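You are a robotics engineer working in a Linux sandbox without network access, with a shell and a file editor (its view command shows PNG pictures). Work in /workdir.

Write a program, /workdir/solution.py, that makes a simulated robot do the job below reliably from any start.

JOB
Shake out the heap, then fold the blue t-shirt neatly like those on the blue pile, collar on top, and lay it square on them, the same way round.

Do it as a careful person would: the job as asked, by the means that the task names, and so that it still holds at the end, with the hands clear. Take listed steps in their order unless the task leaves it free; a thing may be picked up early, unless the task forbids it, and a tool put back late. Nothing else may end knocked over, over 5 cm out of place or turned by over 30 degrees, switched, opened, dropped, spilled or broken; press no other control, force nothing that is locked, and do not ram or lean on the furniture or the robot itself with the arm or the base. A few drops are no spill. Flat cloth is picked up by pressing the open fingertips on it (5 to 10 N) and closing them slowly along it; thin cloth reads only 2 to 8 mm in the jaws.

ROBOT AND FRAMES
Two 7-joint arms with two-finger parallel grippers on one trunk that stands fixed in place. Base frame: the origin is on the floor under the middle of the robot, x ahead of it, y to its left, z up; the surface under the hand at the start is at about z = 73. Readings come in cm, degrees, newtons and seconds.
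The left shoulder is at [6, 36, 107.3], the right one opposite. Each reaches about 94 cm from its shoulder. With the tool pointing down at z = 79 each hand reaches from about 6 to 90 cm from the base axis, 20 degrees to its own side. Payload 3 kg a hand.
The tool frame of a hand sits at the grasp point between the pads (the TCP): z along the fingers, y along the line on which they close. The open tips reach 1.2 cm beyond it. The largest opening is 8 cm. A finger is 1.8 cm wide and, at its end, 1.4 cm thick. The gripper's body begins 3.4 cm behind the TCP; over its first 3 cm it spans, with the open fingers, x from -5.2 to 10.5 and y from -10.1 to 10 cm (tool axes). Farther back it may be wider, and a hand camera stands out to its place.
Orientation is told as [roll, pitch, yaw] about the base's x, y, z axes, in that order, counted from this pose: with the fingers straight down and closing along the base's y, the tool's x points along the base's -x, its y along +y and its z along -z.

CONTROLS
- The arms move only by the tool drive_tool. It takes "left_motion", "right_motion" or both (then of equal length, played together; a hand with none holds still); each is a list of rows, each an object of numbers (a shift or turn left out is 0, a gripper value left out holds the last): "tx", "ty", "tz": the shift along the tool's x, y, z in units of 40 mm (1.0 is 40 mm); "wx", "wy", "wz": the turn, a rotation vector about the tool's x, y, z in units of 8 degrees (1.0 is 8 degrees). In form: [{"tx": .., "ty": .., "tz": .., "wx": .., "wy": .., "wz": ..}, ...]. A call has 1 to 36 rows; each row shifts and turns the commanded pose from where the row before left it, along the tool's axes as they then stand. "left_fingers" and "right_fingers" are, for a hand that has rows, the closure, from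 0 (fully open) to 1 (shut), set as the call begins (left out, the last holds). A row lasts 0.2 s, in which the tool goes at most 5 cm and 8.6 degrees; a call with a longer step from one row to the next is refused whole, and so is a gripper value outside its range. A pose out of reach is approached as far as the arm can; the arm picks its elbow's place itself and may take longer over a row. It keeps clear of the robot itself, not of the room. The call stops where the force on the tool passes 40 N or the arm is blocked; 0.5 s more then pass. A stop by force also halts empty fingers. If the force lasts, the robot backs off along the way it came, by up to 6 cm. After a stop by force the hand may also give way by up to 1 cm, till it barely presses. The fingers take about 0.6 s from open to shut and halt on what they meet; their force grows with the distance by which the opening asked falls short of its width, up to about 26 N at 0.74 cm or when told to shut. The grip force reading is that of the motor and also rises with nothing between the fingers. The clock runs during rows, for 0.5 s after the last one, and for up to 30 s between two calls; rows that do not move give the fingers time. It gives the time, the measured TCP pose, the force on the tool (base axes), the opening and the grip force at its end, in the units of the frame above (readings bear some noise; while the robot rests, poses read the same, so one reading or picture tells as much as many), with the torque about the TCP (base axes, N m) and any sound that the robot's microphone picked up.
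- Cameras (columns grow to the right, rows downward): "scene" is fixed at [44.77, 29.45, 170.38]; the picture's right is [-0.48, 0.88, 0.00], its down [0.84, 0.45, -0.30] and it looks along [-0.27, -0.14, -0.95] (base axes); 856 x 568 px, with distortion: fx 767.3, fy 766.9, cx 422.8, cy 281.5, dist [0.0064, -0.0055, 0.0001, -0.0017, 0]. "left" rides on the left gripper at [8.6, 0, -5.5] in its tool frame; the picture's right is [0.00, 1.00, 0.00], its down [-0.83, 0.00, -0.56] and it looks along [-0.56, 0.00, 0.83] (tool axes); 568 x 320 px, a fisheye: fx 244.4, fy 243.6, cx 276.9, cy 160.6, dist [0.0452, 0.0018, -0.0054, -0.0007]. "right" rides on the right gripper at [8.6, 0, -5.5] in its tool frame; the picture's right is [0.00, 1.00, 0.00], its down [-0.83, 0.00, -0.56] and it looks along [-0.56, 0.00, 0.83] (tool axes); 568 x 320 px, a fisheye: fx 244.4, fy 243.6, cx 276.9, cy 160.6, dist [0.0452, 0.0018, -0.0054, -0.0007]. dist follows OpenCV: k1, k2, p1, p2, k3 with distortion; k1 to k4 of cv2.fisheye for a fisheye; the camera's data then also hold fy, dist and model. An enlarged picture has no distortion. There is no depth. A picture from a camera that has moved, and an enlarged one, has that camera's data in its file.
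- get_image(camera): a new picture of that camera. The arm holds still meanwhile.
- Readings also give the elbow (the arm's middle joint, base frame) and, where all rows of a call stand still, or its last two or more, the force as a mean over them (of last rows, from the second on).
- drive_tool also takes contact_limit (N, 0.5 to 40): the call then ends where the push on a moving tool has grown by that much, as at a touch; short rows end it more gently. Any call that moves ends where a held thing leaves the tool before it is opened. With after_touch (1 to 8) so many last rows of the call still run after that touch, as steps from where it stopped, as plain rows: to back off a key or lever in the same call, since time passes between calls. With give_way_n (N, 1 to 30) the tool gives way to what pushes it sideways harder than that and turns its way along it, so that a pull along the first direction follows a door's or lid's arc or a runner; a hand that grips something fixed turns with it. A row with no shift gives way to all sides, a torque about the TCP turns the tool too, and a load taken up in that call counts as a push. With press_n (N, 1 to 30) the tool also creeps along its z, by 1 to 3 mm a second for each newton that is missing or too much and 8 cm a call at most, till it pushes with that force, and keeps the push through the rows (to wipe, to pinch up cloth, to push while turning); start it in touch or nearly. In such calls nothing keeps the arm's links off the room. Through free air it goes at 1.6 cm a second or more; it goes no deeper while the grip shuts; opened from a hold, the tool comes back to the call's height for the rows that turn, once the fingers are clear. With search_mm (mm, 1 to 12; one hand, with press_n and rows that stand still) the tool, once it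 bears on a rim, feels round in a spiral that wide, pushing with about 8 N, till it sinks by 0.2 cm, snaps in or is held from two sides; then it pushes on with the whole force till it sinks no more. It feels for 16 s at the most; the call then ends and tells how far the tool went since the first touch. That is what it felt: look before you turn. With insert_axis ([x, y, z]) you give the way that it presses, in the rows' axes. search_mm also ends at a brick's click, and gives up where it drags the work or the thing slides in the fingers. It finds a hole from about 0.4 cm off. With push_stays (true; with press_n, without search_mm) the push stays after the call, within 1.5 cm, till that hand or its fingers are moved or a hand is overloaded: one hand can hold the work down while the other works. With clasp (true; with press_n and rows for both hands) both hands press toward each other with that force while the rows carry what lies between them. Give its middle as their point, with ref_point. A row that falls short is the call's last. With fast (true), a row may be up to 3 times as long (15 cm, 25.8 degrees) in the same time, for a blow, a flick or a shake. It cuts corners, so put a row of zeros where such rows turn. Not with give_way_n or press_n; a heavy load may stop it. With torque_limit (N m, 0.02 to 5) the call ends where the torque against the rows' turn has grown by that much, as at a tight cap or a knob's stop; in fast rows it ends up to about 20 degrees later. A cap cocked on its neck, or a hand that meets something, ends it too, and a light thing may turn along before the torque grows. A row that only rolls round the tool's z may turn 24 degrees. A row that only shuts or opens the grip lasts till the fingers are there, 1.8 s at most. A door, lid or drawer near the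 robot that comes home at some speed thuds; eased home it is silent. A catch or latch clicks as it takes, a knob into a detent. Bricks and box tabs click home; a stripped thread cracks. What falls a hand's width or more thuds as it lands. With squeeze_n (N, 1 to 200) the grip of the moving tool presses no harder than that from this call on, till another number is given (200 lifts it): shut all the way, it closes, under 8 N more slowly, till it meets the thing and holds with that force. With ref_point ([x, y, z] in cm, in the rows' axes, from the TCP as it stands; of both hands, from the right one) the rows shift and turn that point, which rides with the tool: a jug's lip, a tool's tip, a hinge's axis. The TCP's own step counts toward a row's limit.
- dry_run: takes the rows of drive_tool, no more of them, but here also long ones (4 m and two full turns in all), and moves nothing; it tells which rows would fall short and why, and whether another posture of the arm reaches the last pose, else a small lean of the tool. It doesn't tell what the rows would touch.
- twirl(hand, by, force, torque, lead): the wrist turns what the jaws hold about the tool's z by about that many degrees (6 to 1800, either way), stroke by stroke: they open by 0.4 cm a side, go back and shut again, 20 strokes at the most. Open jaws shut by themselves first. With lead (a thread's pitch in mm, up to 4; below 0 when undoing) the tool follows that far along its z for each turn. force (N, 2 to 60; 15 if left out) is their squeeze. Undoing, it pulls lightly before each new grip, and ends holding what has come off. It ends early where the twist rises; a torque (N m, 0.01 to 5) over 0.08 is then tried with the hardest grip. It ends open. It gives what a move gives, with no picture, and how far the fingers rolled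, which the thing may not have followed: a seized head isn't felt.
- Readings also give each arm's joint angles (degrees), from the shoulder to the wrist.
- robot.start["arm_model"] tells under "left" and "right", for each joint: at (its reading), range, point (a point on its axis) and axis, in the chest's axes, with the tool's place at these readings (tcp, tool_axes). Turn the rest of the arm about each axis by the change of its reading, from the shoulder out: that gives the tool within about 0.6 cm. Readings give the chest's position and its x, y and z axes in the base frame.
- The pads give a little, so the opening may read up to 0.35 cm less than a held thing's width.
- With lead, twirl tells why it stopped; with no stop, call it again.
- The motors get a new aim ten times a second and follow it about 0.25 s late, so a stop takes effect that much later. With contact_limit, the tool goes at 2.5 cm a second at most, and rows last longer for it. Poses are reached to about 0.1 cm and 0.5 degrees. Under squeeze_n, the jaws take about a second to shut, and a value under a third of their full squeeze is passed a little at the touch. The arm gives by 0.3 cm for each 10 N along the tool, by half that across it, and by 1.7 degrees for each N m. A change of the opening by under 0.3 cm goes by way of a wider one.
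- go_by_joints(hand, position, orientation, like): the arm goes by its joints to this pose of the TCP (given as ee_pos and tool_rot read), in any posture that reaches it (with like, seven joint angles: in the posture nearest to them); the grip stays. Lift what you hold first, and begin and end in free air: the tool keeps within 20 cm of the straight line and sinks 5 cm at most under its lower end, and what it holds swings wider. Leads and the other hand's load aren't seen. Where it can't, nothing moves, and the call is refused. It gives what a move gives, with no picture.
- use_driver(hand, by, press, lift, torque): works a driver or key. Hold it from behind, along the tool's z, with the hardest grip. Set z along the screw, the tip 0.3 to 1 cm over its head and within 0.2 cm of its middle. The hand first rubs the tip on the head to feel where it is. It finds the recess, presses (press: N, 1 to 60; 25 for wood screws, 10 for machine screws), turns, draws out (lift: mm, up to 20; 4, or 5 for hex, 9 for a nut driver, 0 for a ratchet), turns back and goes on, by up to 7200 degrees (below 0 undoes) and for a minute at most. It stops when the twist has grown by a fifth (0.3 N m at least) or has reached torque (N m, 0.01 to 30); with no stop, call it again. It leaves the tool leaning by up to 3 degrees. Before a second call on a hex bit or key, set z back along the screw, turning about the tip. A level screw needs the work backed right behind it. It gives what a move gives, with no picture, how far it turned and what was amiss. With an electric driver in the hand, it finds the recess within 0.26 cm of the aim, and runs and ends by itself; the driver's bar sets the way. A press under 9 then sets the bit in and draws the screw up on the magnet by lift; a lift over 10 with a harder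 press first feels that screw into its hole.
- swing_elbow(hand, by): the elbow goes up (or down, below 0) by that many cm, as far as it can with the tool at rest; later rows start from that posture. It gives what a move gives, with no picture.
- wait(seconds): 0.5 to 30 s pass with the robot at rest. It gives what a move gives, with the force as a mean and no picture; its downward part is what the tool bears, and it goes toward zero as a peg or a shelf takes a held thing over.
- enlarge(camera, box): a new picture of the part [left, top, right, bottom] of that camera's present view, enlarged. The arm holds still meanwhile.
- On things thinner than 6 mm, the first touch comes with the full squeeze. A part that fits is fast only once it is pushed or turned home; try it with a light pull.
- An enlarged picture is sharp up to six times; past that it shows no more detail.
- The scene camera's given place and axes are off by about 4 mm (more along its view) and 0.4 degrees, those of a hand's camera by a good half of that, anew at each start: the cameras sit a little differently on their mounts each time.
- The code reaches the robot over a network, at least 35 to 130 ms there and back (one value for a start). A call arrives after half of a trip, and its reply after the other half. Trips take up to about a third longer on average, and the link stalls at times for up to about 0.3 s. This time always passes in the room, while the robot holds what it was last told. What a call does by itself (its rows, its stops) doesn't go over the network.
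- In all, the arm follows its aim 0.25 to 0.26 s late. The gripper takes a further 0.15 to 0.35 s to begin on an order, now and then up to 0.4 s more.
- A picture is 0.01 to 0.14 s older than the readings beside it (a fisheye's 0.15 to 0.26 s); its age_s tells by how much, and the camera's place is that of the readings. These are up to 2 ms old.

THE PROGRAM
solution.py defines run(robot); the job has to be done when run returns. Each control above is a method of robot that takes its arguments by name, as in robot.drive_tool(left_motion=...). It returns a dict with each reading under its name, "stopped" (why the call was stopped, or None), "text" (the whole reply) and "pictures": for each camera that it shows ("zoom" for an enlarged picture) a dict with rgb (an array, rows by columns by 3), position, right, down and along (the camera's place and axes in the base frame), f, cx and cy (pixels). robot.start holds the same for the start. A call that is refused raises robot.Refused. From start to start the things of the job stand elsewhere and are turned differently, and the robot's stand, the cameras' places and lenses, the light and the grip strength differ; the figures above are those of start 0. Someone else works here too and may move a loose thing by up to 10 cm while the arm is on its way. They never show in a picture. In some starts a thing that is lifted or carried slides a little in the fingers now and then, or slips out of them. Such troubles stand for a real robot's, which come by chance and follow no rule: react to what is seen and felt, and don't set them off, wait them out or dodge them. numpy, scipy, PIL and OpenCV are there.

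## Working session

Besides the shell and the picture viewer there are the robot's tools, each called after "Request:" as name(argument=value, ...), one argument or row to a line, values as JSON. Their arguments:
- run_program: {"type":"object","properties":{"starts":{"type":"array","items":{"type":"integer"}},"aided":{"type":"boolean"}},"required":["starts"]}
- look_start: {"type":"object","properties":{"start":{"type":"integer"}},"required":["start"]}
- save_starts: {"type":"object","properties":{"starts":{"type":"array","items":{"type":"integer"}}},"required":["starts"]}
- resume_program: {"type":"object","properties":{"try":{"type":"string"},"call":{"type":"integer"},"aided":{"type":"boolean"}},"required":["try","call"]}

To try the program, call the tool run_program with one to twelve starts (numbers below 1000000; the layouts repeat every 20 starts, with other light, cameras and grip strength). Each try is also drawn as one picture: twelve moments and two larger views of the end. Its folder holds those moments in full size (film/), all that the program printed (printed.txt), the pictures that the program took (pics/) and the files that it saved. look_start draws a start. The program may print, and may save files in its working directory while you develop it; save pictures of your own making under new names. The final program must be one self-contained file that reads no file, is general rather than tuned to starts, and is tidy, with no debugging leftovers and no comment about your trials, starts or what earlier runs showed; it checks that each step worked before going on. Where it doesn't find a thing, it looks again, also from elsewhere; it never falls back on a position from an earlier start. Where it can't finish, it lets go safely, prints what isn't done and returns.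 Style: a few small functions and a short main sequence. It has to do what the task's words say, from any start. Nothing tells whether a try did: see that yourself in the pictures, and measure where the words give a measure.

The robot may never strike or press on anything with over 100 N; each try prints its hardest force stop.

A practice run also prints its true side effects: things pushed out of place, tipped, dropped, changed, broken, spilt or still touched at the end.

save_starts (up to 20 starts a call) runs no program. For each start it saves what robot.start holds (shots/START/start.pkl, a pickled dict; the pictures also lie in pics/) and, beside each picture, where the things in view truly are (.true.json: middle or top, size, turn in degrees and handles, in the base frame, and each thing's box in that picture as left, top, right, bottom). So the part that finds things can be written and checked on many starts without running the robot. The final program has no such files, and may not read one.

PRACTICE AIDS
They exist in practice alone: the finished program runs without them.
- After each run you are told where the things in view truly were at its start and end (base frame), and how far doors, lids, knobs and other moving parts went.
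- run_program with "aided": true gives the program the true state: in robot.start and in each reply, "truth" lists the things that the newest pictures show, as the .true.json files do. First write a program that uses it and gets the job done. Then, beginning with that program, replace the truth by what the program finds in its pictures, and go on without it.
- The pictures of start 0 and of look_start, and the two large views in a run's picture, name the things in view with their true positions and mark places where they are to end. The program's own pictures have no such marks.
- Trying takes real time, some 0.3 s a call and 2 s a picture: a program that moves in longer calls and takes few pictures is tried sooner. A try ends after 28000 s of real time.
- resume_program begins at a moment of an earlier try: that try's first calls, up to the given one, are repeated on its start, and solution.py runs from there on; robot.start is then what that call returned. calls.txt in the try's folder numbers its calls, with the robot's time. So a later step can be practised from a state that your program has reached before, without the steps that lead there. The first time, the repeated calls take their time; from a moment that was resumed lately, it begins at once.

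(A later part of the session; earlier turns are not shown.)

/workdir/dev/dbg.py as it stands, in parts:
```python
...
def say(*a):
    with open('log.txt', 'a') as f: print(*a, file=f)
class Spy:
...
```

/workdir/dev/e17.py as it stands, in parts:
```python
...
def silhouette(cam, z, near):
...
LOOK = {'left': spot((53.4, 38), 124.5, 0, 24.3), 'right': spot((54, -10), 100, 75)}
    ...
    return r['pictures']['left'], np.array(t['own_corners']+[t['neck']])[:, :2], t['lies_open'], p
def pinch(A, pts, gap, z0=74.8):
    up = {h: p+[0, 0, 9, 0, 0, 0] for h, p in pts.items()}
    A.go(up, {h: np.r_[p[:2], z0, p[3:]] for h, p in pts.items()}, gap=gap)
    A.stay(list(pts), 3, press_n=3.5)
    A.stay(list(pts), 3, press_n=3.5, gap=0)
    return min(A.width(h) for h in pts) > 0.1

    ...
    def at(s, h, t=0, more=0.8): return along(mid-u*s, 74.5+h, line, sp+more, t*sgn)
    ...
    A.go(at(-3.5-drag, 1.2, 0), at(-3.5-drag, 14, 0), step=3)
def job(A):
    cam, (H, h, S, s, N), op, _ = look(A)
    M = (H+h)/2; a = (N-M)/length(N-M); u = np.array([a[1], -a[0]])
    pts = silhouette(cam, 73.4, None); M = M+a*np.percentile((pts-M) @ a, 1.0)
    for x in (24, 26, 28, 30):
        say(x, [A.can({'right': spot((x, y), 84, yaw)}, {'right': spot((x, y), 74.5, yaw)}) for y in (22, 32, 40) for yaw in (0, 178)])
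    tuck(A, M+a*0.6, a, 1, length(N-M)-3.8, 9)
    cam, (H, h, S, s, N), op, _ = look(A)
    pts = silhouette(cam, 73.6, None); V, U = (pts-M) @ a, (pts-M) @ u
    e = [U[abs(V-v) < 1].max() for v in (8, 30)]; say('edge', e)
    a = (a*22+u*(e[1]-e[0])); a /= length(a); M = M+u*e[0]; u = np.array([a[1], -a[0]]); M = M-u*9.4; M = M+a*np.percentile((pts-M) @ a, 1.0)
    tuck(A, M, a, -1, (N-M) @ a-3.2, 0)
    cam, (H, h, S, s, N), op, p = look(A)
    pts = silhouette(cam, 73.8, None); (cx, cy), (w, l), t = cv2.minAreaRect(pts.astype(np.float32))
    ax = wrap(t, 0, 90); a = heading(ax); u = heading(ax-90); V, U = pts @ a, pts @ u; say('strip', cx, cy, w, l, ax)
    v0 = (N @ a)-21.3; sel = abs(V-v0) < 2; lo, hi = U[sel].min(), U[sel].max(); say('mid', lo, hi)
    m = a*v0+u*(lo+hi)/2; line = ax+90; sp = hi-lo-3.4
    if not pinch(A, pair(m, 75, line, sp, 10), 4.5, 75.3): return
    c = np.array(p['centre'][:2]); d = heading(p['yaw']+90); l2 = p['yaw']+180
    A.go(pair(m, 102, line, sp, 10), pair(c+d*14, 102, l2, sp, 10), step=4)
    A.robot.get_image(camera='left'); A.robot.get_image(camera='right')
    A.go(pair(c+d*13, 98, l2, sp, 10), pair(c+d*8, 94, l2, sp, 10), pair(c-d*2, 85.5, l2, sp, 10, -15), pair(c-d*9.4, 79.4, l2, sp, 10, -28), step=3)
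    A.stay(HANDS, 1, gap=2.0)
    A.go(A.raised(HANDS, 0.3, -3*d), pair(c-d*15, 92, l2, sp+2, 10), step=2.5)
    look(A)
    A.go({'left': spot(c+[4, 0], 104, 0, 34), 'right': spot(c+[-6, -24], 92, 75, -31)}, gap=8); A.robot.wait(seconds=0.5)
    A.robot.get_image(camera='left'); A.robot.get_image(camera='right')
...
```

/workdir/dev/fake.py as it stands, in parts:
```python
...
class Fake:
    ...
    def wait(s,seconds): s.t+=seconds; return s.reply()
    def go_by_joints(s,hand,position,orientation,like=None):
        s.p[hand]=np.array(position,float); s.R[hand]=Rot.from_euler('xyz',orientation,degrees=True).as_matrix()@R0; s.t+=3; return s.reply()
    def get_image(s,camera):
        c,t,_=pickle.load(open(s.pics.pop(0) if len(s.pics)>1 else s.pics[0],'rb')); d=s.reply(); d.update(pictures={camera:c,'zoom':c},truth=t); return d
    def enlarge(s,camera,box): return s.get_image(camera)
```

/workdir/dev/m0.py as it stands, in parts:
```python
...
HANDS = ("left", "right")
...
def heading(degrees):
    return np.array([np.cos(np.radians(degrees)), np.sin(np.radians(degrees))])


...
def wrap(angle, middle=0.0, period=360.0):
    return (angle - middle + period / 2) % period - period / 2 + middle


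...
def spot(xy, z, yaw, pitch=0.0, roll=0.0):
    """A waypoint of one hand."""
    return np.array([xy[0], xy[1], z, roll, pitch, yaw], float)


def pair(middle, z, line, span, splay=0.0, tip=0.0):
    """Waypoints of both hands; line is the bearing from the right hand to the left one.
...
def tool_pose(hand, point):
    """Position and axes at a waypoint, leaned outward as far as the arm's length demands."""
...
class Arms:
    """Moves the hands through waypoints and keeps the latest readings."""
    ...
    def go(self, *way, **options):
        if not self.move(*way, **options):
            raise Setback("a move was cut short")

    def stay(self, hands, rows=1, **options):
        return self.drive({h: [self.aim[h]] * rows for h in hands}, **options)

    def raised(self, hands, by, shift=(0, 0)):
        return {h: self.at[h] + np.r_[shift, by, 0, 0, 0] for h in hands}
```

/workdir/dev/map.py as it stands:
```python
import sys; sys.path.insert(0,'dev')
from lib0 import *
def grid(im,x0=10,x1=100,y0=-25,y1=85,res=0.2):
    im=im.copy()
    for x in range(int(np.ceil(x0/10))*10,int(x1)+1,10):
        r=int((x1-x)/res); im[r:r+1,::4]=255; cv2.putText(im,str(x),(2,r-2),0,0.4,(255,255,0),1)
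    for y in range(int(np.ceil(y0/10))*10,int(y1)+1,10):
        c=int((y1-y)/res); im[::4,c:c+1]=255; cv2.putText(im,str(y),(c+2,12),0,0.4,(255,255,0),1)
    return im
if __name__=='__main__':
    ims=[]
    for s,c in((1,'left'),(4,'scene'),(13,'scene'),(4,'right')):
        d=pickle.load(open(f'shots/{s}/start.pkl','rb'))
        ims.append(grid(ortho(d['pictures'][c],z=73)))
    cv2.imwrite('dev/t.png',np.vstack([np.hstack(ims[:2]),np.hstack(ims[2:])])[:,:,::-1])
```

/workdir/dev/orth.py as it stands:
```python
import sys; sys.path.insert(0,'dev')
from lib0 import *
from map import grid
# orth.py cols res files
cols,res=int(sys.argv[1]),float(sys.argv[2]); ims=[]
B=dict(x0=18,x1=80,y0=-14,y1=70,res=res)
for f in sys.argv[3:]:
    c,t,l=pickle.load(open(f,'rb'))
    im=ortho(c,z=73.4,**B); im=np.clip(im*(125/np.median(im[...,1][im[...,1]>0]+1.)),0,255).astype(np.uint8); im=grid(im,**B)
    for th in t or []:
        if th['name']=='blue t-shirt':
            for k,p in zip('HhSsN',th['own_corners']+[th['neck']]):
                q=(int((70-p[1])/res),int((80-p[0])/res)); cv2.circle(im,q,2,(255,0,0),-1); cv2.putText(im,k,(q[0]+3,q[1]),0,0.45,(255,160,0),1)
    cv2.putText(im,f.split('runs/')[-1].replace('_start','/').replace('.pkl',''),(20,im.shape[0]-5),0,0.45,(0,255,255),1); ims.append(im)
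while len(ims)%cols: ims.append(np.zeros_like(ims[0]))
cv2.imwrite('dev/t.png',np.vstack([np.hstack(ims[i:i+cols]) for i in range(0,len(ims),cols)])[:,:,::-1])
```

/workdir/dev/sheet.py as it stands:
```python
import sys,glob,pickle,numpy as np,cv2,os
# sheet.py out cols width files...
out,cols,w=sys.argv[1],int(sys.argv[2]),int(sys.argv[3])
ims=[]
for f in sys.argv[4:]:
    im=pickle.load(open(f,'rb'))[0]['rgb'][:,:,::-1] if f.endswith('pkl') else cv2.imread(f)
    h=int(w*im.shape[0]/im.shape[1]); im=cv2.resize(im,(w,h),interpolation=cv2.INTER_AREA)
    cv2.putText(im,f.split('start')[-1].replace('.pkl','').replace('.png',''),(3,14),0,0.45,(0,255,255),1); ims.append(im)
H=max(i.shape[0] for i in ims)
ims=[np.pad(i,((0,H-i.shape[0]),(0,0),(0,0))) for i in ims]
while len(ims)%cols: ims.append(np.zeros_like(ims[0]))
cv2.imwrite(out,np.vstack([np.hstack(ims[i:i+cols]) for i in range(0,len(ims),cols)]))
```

View /workdir/dev/t.png

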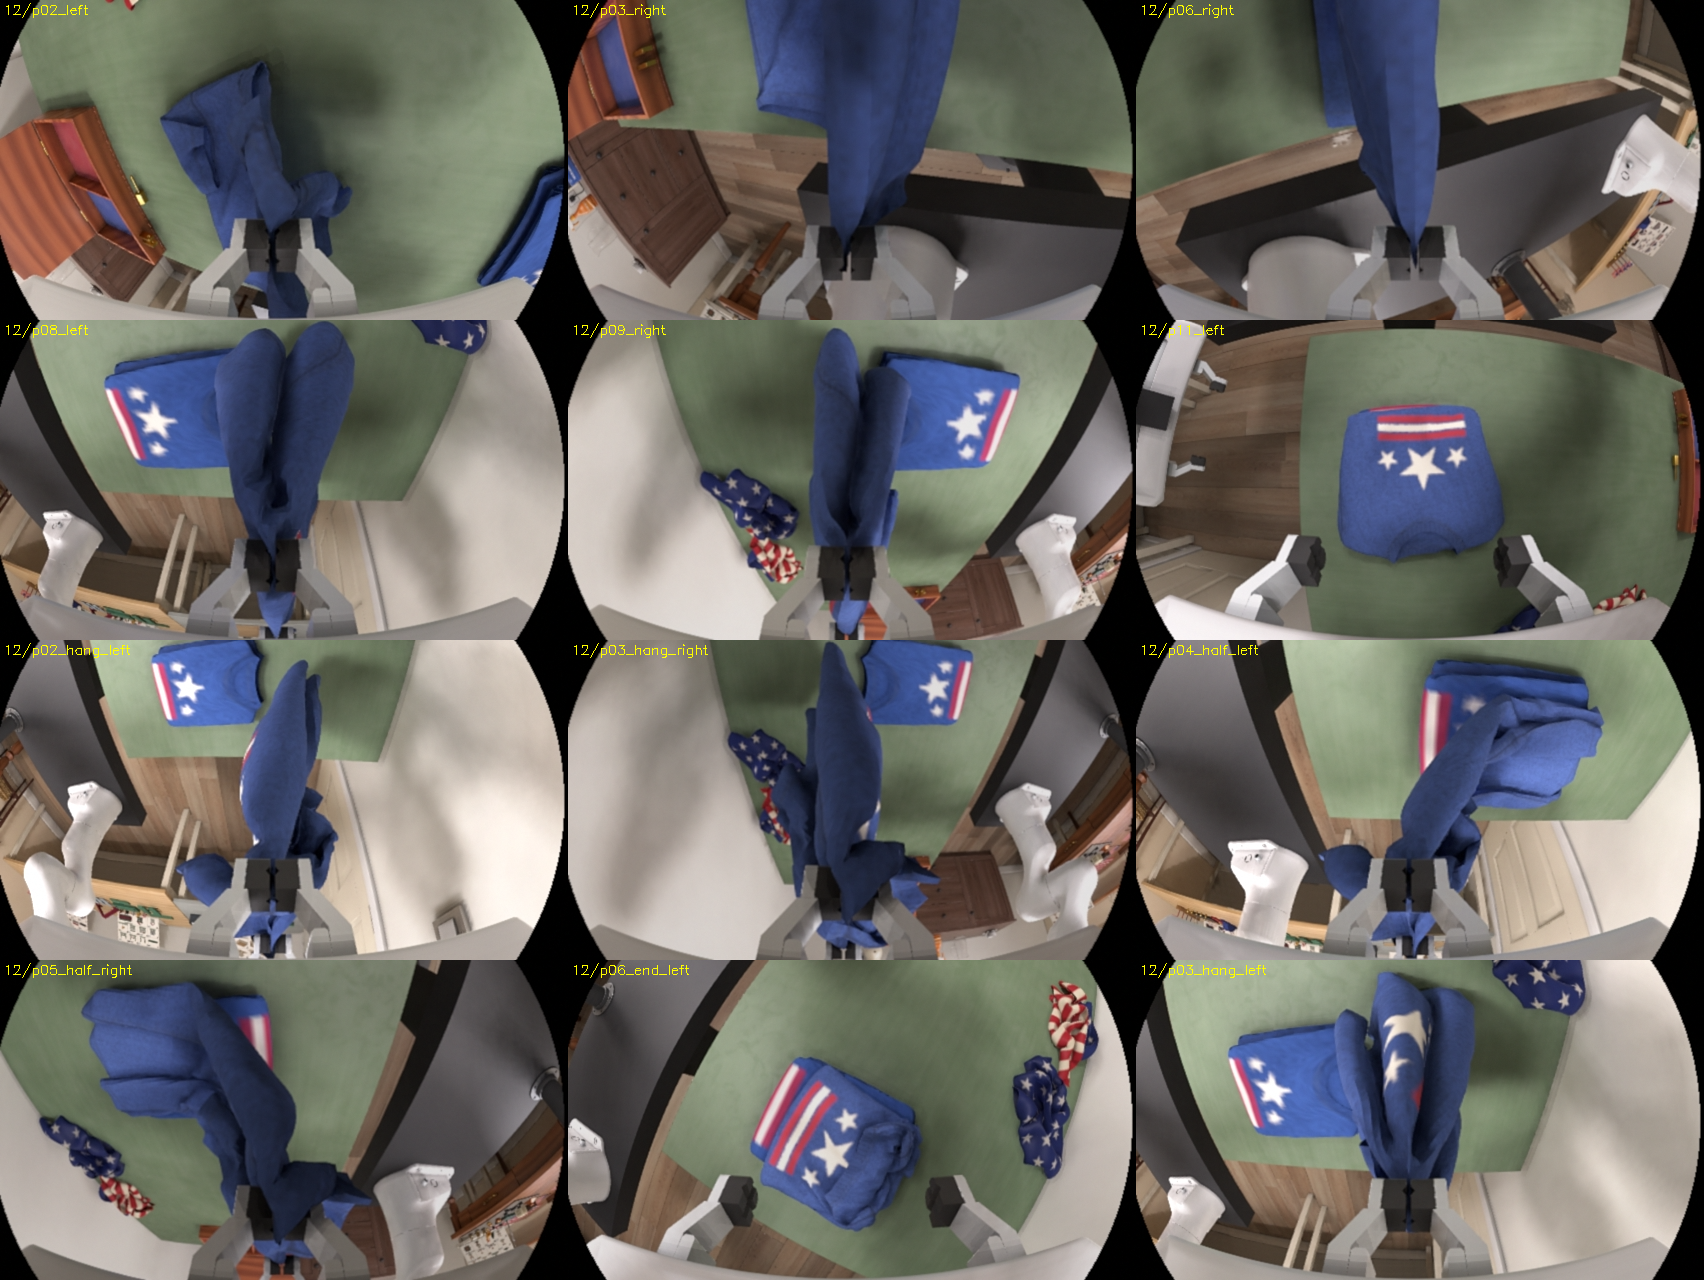

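```bash
cd /workdir && grep -n "254\.[0-9] s" runs/023_start12/calls.txt; python - <<'E'
s=open('dev/e17.py').read()
s=s[:s.index("def job(")]
s=s.replace("def pinch(A, pts, gap, z0=74.8):","def pinch(A, pts, gap, z0=74.8, n=3.5):").replace("press_n=3.5","press_n=n")
s+='''
def job(A):
    for h in HANDS: A.at[h] = LOOK[h].copy()
    r = A.robot.get_image(camera='left'); cam = r['pictures']['left']; N = np.array([66.1, 28.3]); p = dict(centre=[50.6, 1.2], yaw=-88)
    pts = silhouette(cam, 73.8, None); (cx, cy), (w, l), t = cv2.minAreaRect(pts.astype(np.float32))
    ax = wrap(t, 0, 90); a = heading(ax); u = heading(ax-90); V, U = pts @ a, pts @ u; say('strip', cx, cy, w, l, ax)
    v0 = (N @ a)-20.6; sel = abs(V-v0) < 2; lo, hi = U[sel].min(), U[sel].max(); say('mid', lo, hi)
    m = a*v0+u*(lo+hi)/2; line = ax+90; sp = hi-lo-INSET*2
    if not pinch(A, pair(m, 75, line, sp, SPLAY), GAP, 75.0, PRESS): return
    c = np.array(p['centre'][:2]); d = heading(p['yaw']+90); l2 = p['yaw']+180
    A.go(pair(m, 99, line, sp, SPLAY), pair(c+d*12, 99, l2, sp, SPLAY), step=4.8)
    A.robot.get_image(camera='left'); A.robot.get_image(camera='right')
    A.go(pair(c+d*7, 93, l2, sp, SPLAY), pair(c-d*2, 85.5, l2, sp, SPLAY, -15), pair(c-d*(11-GAP/2.5), 79.4, l2, sp, SPLAY, -28), step=3)
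    A.stay(HANDS, 1, gap=2.0)
    A.go(A.raised(HANDS, 0.3, -3*d), pair(c-d*15, 92, l2, sp+2, 10), step=2.5)
    A.go({'left': spot(c+[4, 0], 104, 0, 34), 'right': spot(c+[-6, -24], 92, 75, -31)}, gap=8); A.robot.wait(seconds=0.5)
    A.robot.get_image(camera='left'); A.robot.get_image(camera='right')
def run(robot):
    job(Arms(Spy(robot)))
INSET, SPLAY, GAP, PRESS = 1.0, 7, 6.5, 7
'''
open('dev/e18.py','w').write(s)
E
cat dev/m0.py dev/dbg.py dev/e18.py > solution.py
```

```text
137:137 254.4 s drive_tool
138:138 254.5 s get_image
```

Request:
resume_program(
  try="023_start12",
  call=138,
  aided=true,
)

```text
start 12: the program ran to its end; ended at 284 s after 14 calls; force stops 0; side effects: none; picture: runs/024_start12/film.png
truly, at the start (base frame, cm): blue t-shirt middle [35.4, 28.7, 76.3], its own corners (two of the hem, then the upper outer ends) [[27.4, 27.8, 73.1], [34.5, 28.9, 73.1], [40.2, 18.8, 73.1], [29.8, 35.9, 73.1]], the middle of its top edge [43.9, 26.3, 73.5], 19% lying open; folded blue t-shirt middle [50.6, 1.2, 76.1], turned -88.0 degrees; folded blue t-shirt middle [51.6, 1.7, 74.0], turned -90.0 degrees; brass hasp pin middle [48.1, 67.0, 73.9], turned -90.0 degrees; blue star banner middle [82.9, 24.8, 75.1], its own corners [[81.7, 33.5, 73.1], [74.0, 24.7, 73.9], [91.1, 19.5, 73.1], [81.6, 32.8, 74.2]], 25% lying open
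truly, at the end (base frame, cm): blue t-shirt middle [49.7, 1.4, 79.2], its own corners (two of the hem, then the upper outer ends) [[57.9, 7.7, 77.5], [58.4, -1.3, 79.6], [54.8, 3.3, 79.8], [55.3, 5.6, 78.9]], the middle of its top edge [59.0, 0.5, 77.5], 22% lying open; folded blue t-shirt middle [50.3, 1.3, 76.1], turned -88.0 degrees; folded blue t-shirt middle [51.3, 1.8, 74.0], turned -91.0 degrees
```

```bash
cd /workdir && d=$(ls -d runs/* | tail -1); cut -c1-230 $d/log.txt; rm -f dev/t.png; python dev/sheet.py dev/t.png 2 700 $d/p0[2-5]*.pkl
```

```text
#1 [] PIC 1 [[25.1, 30.4, 73.2], [24.4, 25.4, 73.1], [54.4, 28.1, 73.7], [58.1, 33.6, 73.1]] [65.7, 24.5, 74.3] 0.37 77.1
strip 44.088829040527344 26.051759719848633 17.228925704956055 44.31435012817383 -4.059349060058594
mid -32.283967580027046 -20.71306897795913
#2 [pinch] 10r 258.7s |l [44.9,28.0,75.1] [0,-7,-94] F[0.0,0.4,1.1] w6.49 |r [45.1,18.5,75.1] [0,-7,86] F[0.1,0.4,0.1] w6.49
#3 [pinch] 20r 259.9s |l [44.9,28.0,75.0] [0,-7,-94] F[-0.5,0.8,3.3] w6.49 |r [45.1,18.6,74.5] [0,-7,86] F[-0.1,-1.6,5.5] w6.49
#4 [pinch] 83r 265.9s |l [44.9,27.9,74.8] [0,-7,-94] F[-1.3,0.6,7.4] w0.75 |r [45.1,18.7,74.5] [0,-7,86] F[-1.6,-1.8,8.0] w0.63
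#5 [] 124r 270.6s |l [62.4,6.6,98.3] [0,-7,-88] F[0.6,-0.1,0.4] w0.7 |r [62.9,-3.0,98.7] [0,-6,92] F[0.2,-0.4,-0.1] w0.6
#6 [] PIC 2 [[61.9, 7.2, 79.8], [62.0, -1.3, 77.7], [61.2, 2.5, 84.4], [61.9, 6.0, 83.1]] [67.8, 0.1, 79.6] 0.12 100.1
#7 [] PIC 3 [[62.4, 7.1, 79.8], [62.1, -1.3, 77.7], [61.3, 2.5, 84.3], [62.2, 6.0, 83.1]] [68.4, -0.1, 79.7] 0.12 100.1
#8 [] 168r 274.2s |l [41.9,5.7,79.2] [28,-7,-88] F[1.6,0.6,3.2] w0.71 |r [42.3,-4.0,79.2] [-28,-6,92] F[-0.7,0.0,0.9] w0.59
#9 [] 186r 276.2s |l [41.8,5.6,79.2] [28,-7,-88] F[1.8,0.5,2.5] w2.0 |r [42.3,-4.0,79.2] [-28,-6,92] F[1.2,-0.2,-0.2] w1.98
#10 [] 206r 279.1s |l [35.5,6.4,91.7] [0,-10,-88] F[-0.5,-0.3,0.7] w2.05 |r [35.7,-5.2,92.0] [0,-10,92] F[0.6,-1.7,0.7] w1.98
#11 [] 208r 282.2s |l [54.4,1.2,103.7] [0,34,0] F[0.6,0.1,-0.4] w7.97 |r [44.6,-22.8,92.1] [0,-31,75] F[-0.1,-0.9,-0.1] w8.03
#13 [] PIC 4 [[57.9, 7.7, 77.5], [58.4, -1.3, 79.6], [54.8, 3.3, 79.8], [55.3, 5.6, 78.9]] [59.0, 0.5, 77.5] 0.22 83.1
#14 [] PIC 5 [[57.9, 7.7, 77.5], [58.4, -1.3, 79.6], [54.8, 3.3, 79.8], [55.3, 5.6, 78.9]] [59.0, 0.5, 77.5] 0.22 83.1
```

View /workdir/dev/t.png

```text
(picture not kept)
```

```bash
cd /workdir; rm -f dev/t.png; python dev/orth.py 2 0.12 runs/023_start12/p07_left.pkl runs/024_start12/p01_left.pkl; diff <(sed -n 108,138p runs/023_start12/calls.txt) <(sed -n 108,138p runs/024_start12/calls.txt) | head -70
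```

```text
15,18c15,18
< 122 215.5 s go_by_joints
< 123 220.1 s go_by_joints
< 124 221.8 s drive_tool
< 125 221.9 s get_image
---
> 122 216.0 s go_by_joints
> 123 220.6 s go_by_joints
> 124 222.1 s drive_tool
> 125 222.2 s get_image
20,21c20,21
< 127 229.9 s drive_tool
< 128 235.9 s drive_tool
---
> 127 230.0 s drive_tool
> 128 236.0 s drive_tool
24,31c24,31
< 131 238.0 s get_image
< 132 241.6 s drive_tool
< 133 242.8 s drive_tool
< 134 244.5 s drive_tool
< 135 247.6 s go_by_joints
< 136 252.8 s go_by_joints
< 137 254.4 s drive_tool
< 138 254.5 s get_image
---
> 131 238.1 s get_image
> 132 239.8 s drive_tool
> 133 241.0 s drive_tool
> 134 243.2 s drive_tool
> 135 246.1 s go_by_joints
> 136 251.6 s go_by_joints
> 137 253.2 s drive_tool
> 138 253.3 s get_image
```

View /workdir/dev/t.png

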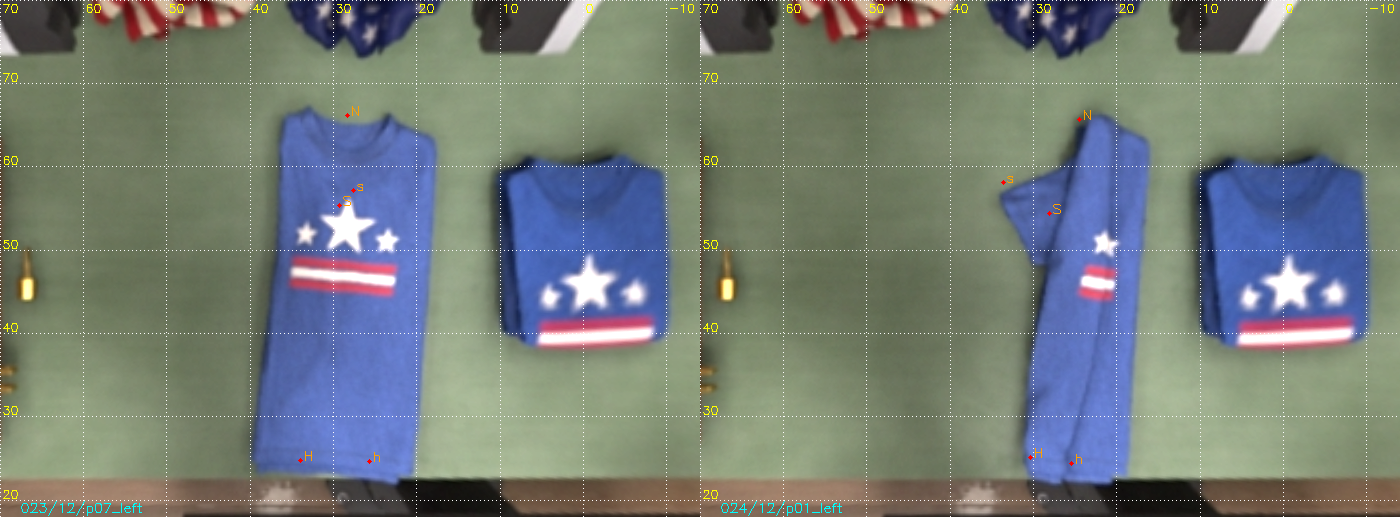

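```bash
cd /workdir && python - <<'E'
import pickle,cv2,numpy as np
c,t,l=pickle.load(open('runs/021_start12/p02_left.pkl','rb'))
print({k:(v if k!='rgb' else v.shape) for k,v in c.items()})
im=c['rgb'][:,:,::-1]
b=im[...,0].astype(np.float32); hp=np.clip(128+(np.log(cv2.GaussianBlur(b,(0,0),1.2))-np.log(cv2.GaussianBlur(b,(0,0),8)))*900,0,255).astype(np.uint8)
cv2.imwrite('dev/t.png',np.hstack([im,cv2.cvtColor(hp,cv2.COLOR_GRAY2BGR)]))
E
```

```text
{'position': array([ 47.72,  37.97, 133.02]), 'right': array([-1.4e-03,  1.0e+00, -2.0e-04]), 'down': array([0.9852, 0.0015, 0.1718]), 'along': array([ 1.718e-01,  1.000e-04, -9.852e-01]), 'f': 419.6, 'cx': 275.5, 'cy': 361.6, 'age_s': 0.216, 'rgb': (568, 568, 3)}
```

View /workdir/dev/t.png

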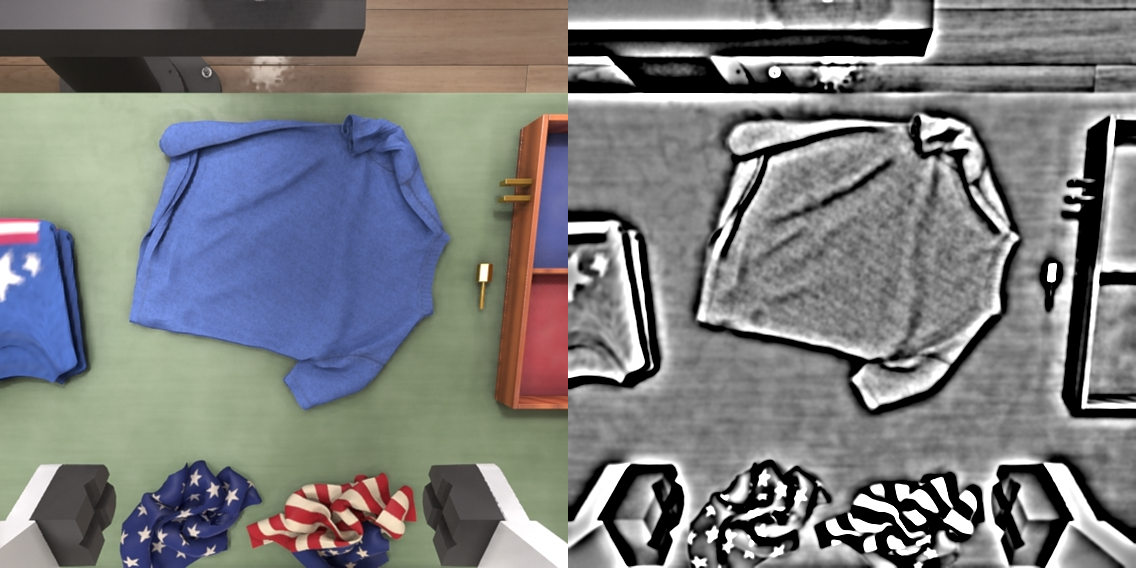

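```bash
cd /workdir && sed -i 's/y0=-14,y1=70/y0=6,y1=70/' dev/orth.py; rm -f dev/t.png; python dev/orth.py 5 0.19 $(ls runs/005*/p01_heap_left.pkl | head -5) $(ls runs/00[35]*/*line_left.pkl) ; ls runs/003*/*left.pkl; grep -h -E "close|span|stretch" runs/005*/log.txt | cut -c1-200 | head -40
```

```text
runs/003_start0/p05_hang2_left.pkl
runs/003_start0/p06_hang3_left.pkl
runs/003_start0/p07_tip_left.pkl
runs/003_start0/p08_two_left.pkl
runs/003_start12/p05_hang2_left.pkl
runs/003_start12/p06_hang3_left.pkl
runs/003_start12/p07_tip_left.pkl
runs/003_start12/p08_two_left.pkl
runs/003_start5/p05_hang2_left.pkl
runs/003_start5/p06_hang3_left.pkl
runs/003_start5/p07_tip_left.pkl
runs/003_start5/p08_two_left.pkl
[close] 61r 10.6s |l [42.9,22.0,74.5] [0,0,-36] F[-0.3,-1.1,8.5] w0.73
[close] 254r 33.6s |l [43.8,30.1,74.4] [0,0,-99] F[-2.4,-0.1,11.6] w0.4
[close] 394r 54.9s |l [44.1,24.0,74.5] [0,0,-116] F[1.1,0.2,6.9] w0.44
[close] 526r 70.1s |r [45.7,24.9,74.2] [0,0,64] F[-2.2,-2.5,3.7] w6.56 stopped in row 1 (right hand): the force on the tool passed its limit at 40 N (the readings are from after the stop); the command
[close] 82r 14.6s |l [37.2,19.3,74.5] [0,0,-64] F[0.2,0.2,7.2] w0.72
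[close] 250r 35.8s |l [45.7,21.9,74.4] [0,0,-106] F[0.5,0.5,6.7] w0.44
[close] 406r 57.9s |l [52.2,23.1,74.4] [0,0,-110] F[-0.7,0.7,6.0] w0.41
[close] 577r 78.3s |r [49.2,30.5,74.6] [-2,-10,68] F[0.6,-0.6,6.8] w0.71
[close] 57r 11.2s |l [39.4,19.8,74.6] [0,0,-73] F[-0.9,0.8,6.5] w0.77
[close] 257r 35.3s |l [37.0,31.4,74.4] [0,0,-118] F[0.3,-2.0,13.0] w0.46
[close] 386r 52.6s |r [40.8,23.6,74.2] [0,0,56] F[1.1,1.9,7.3] w0.39
[close] 73r 12.0s |l [42.7,22.4,74.5] [0,0,-35] F[0.4,0.0,10.0] w0.79
[close] 274r 33.2s |l [45.5,29.9,74.4] [0,0,-100] F[0.7,-0.8,4.1] w0.47
[close] 401r 51.4s |l [51.7,24.6,74.2] [0,0,-82] F[-1.3,-2.4,3.2] w7.35 stopped in row 1 (left hand): the force on the tool passed its limit at 40 N (the readings are from after the stop); the command
[close] 486r 71.8s |r [52.2,24.8,74.3] [-1,-1,97] F[-4.9,-1.8,7.3] w0.66
[close] 56r 10.7s |l [40.7,18.7,74.4] [0,0,-62] F[-0.5,-0.8,8.6] w0.66
[close] 225r 29.5s |l [49.0,25.1,74.3] [0,0,-100] F[-0.7,1.0,-0.1] w1.17 stopped in row 1 (left hand): the force on the tool passed its limit at 40 N (the readings are from after the stop); the comman
[close] 368r 50.2s |l [41.7,22.8,74.4] [0,0,-112] F[0.2,0.3,2.3] w0.39
[close] 530r 70.7s |r [54.8,24.8,74.5] [-5,-5,98] F[-0.8,-0.6,6.5] w0.82
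[close] 59r 11.0s |l [40.6,18.5,74.5] [0,0,-61] F[1.5,-0.1,5.7] w0.7
[close] 223r 30.5s |l [46.3,25.5,74.2] [0,0,-105] F[-2.0,0.2,4.6] w0.37 stopped in row 1 (left hand): the force on the tool passed its limit at 40 N (the readings are from after the stop); the command
[close] 355r 50.9s |l [46.7,23.8,74.2] [0,0,-107] F[-1.6,0.6,7.2] w0.32
[close] 489r 66.5s |r [51.6,23.7,74.2] [0,0,101] F[-0.5,-2.5,7.1] w2.85 stopped in row 1 (right hand): the force on the tool passed its limit at 40 N (the readings are from after the stop); the comman
```

View /workdir/dev/t.png

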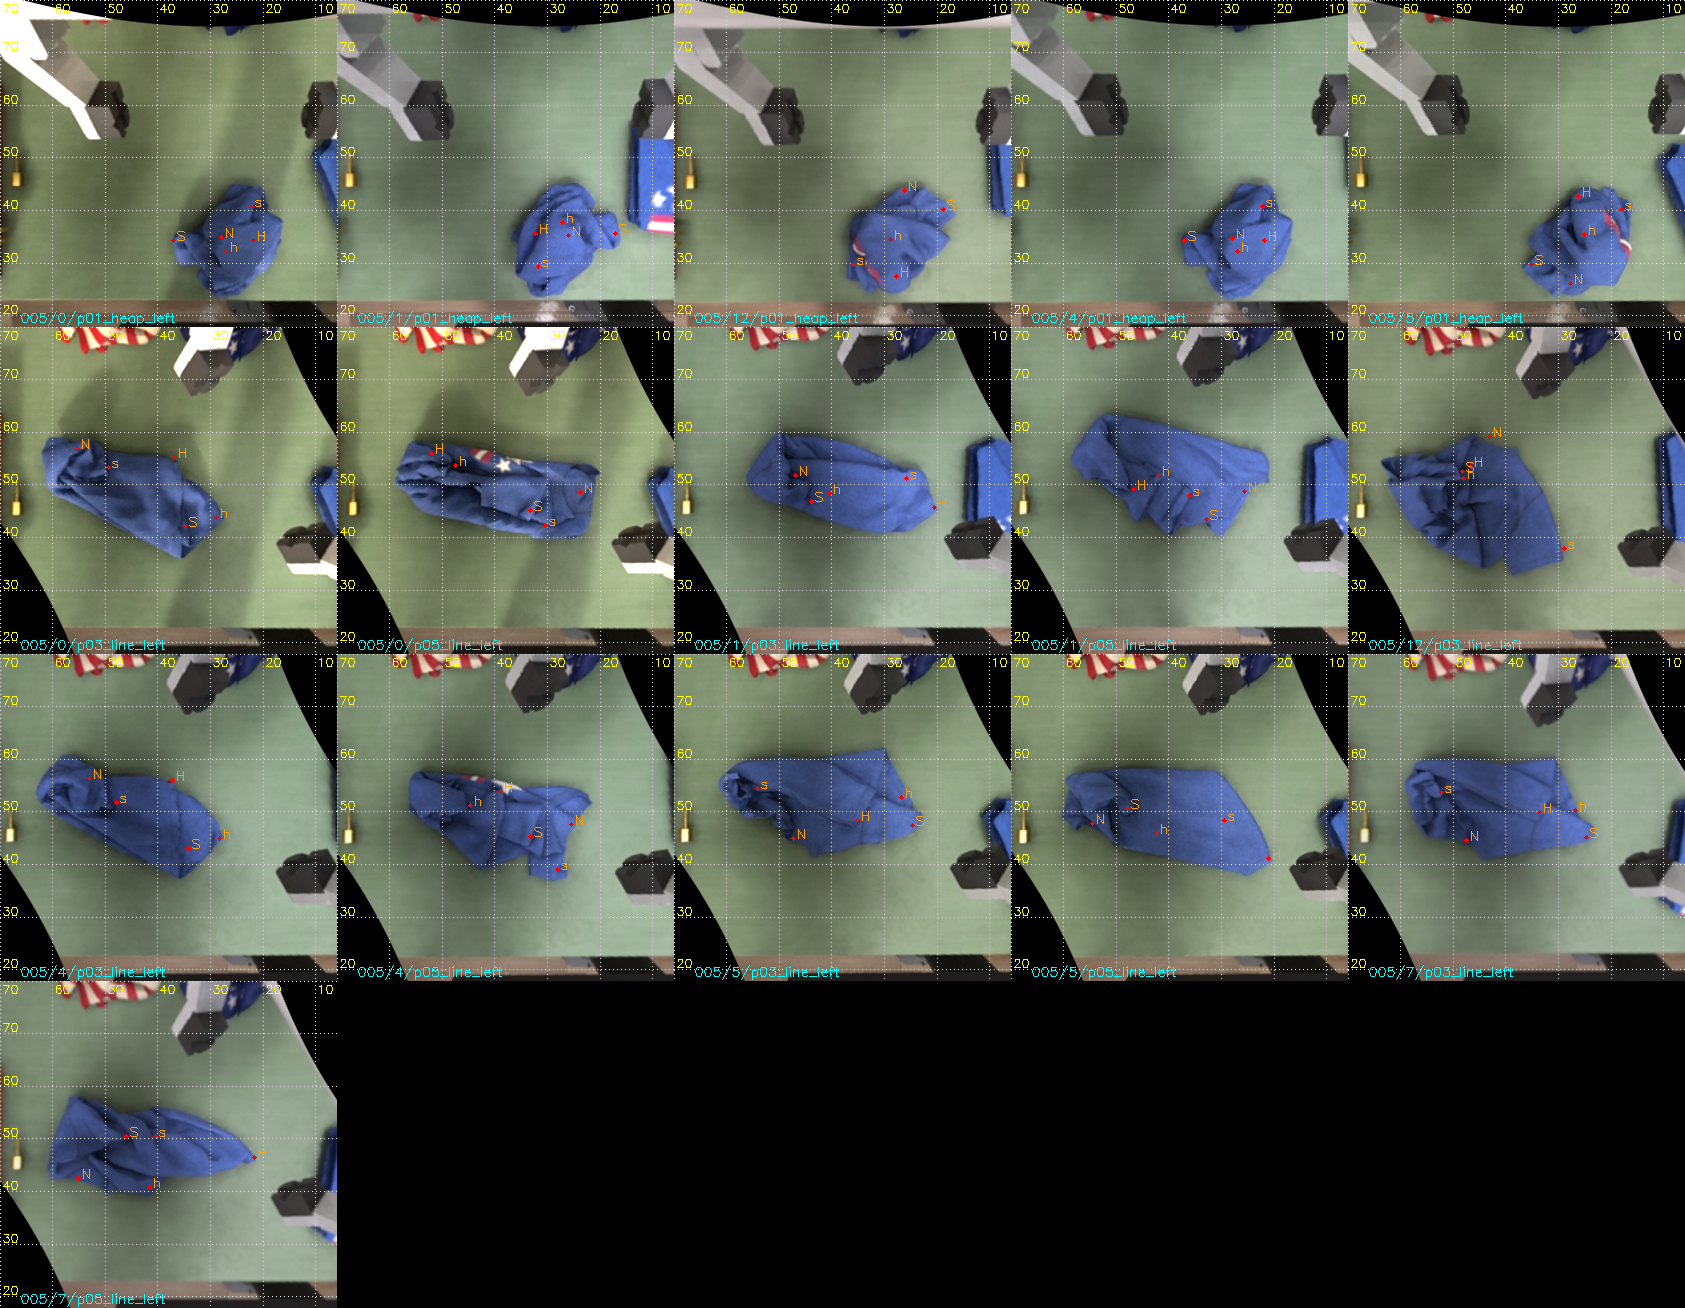

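```bash
cd /workdir && cat > dev/e19.py <<'E'
LOOK = {'left': spot((53.4, 32), 124.5, 0, 24.3), 'right': spot((52, -18), 100, 75)}
def run(robot):
    A = Arms(Spy(robot))
    for h, like in (('right', [20, 4, 0, 124, 0, 51, -50]), ('left', [-2, 0, 0, 93, 0, 111, 0])):
        w = LOOK[h]; A.state = A.robot.go_by_joints(hand=h, position=list(w[:3]), orientation=list(w[3:]), like=like); A.at[h] = w.copy(); A.aim[h] = tool_pose(h, w)
        say(A.state[h+'_joint angles'])
    A.robot.wait(seconds=0.5)
    A.robot.enlarge(camera='left', box=[100, 20, 430, 240])
E
cat dev/m0.py dev/dbg.py dev/e19.py > solution.py
```

```text
(no output)
```

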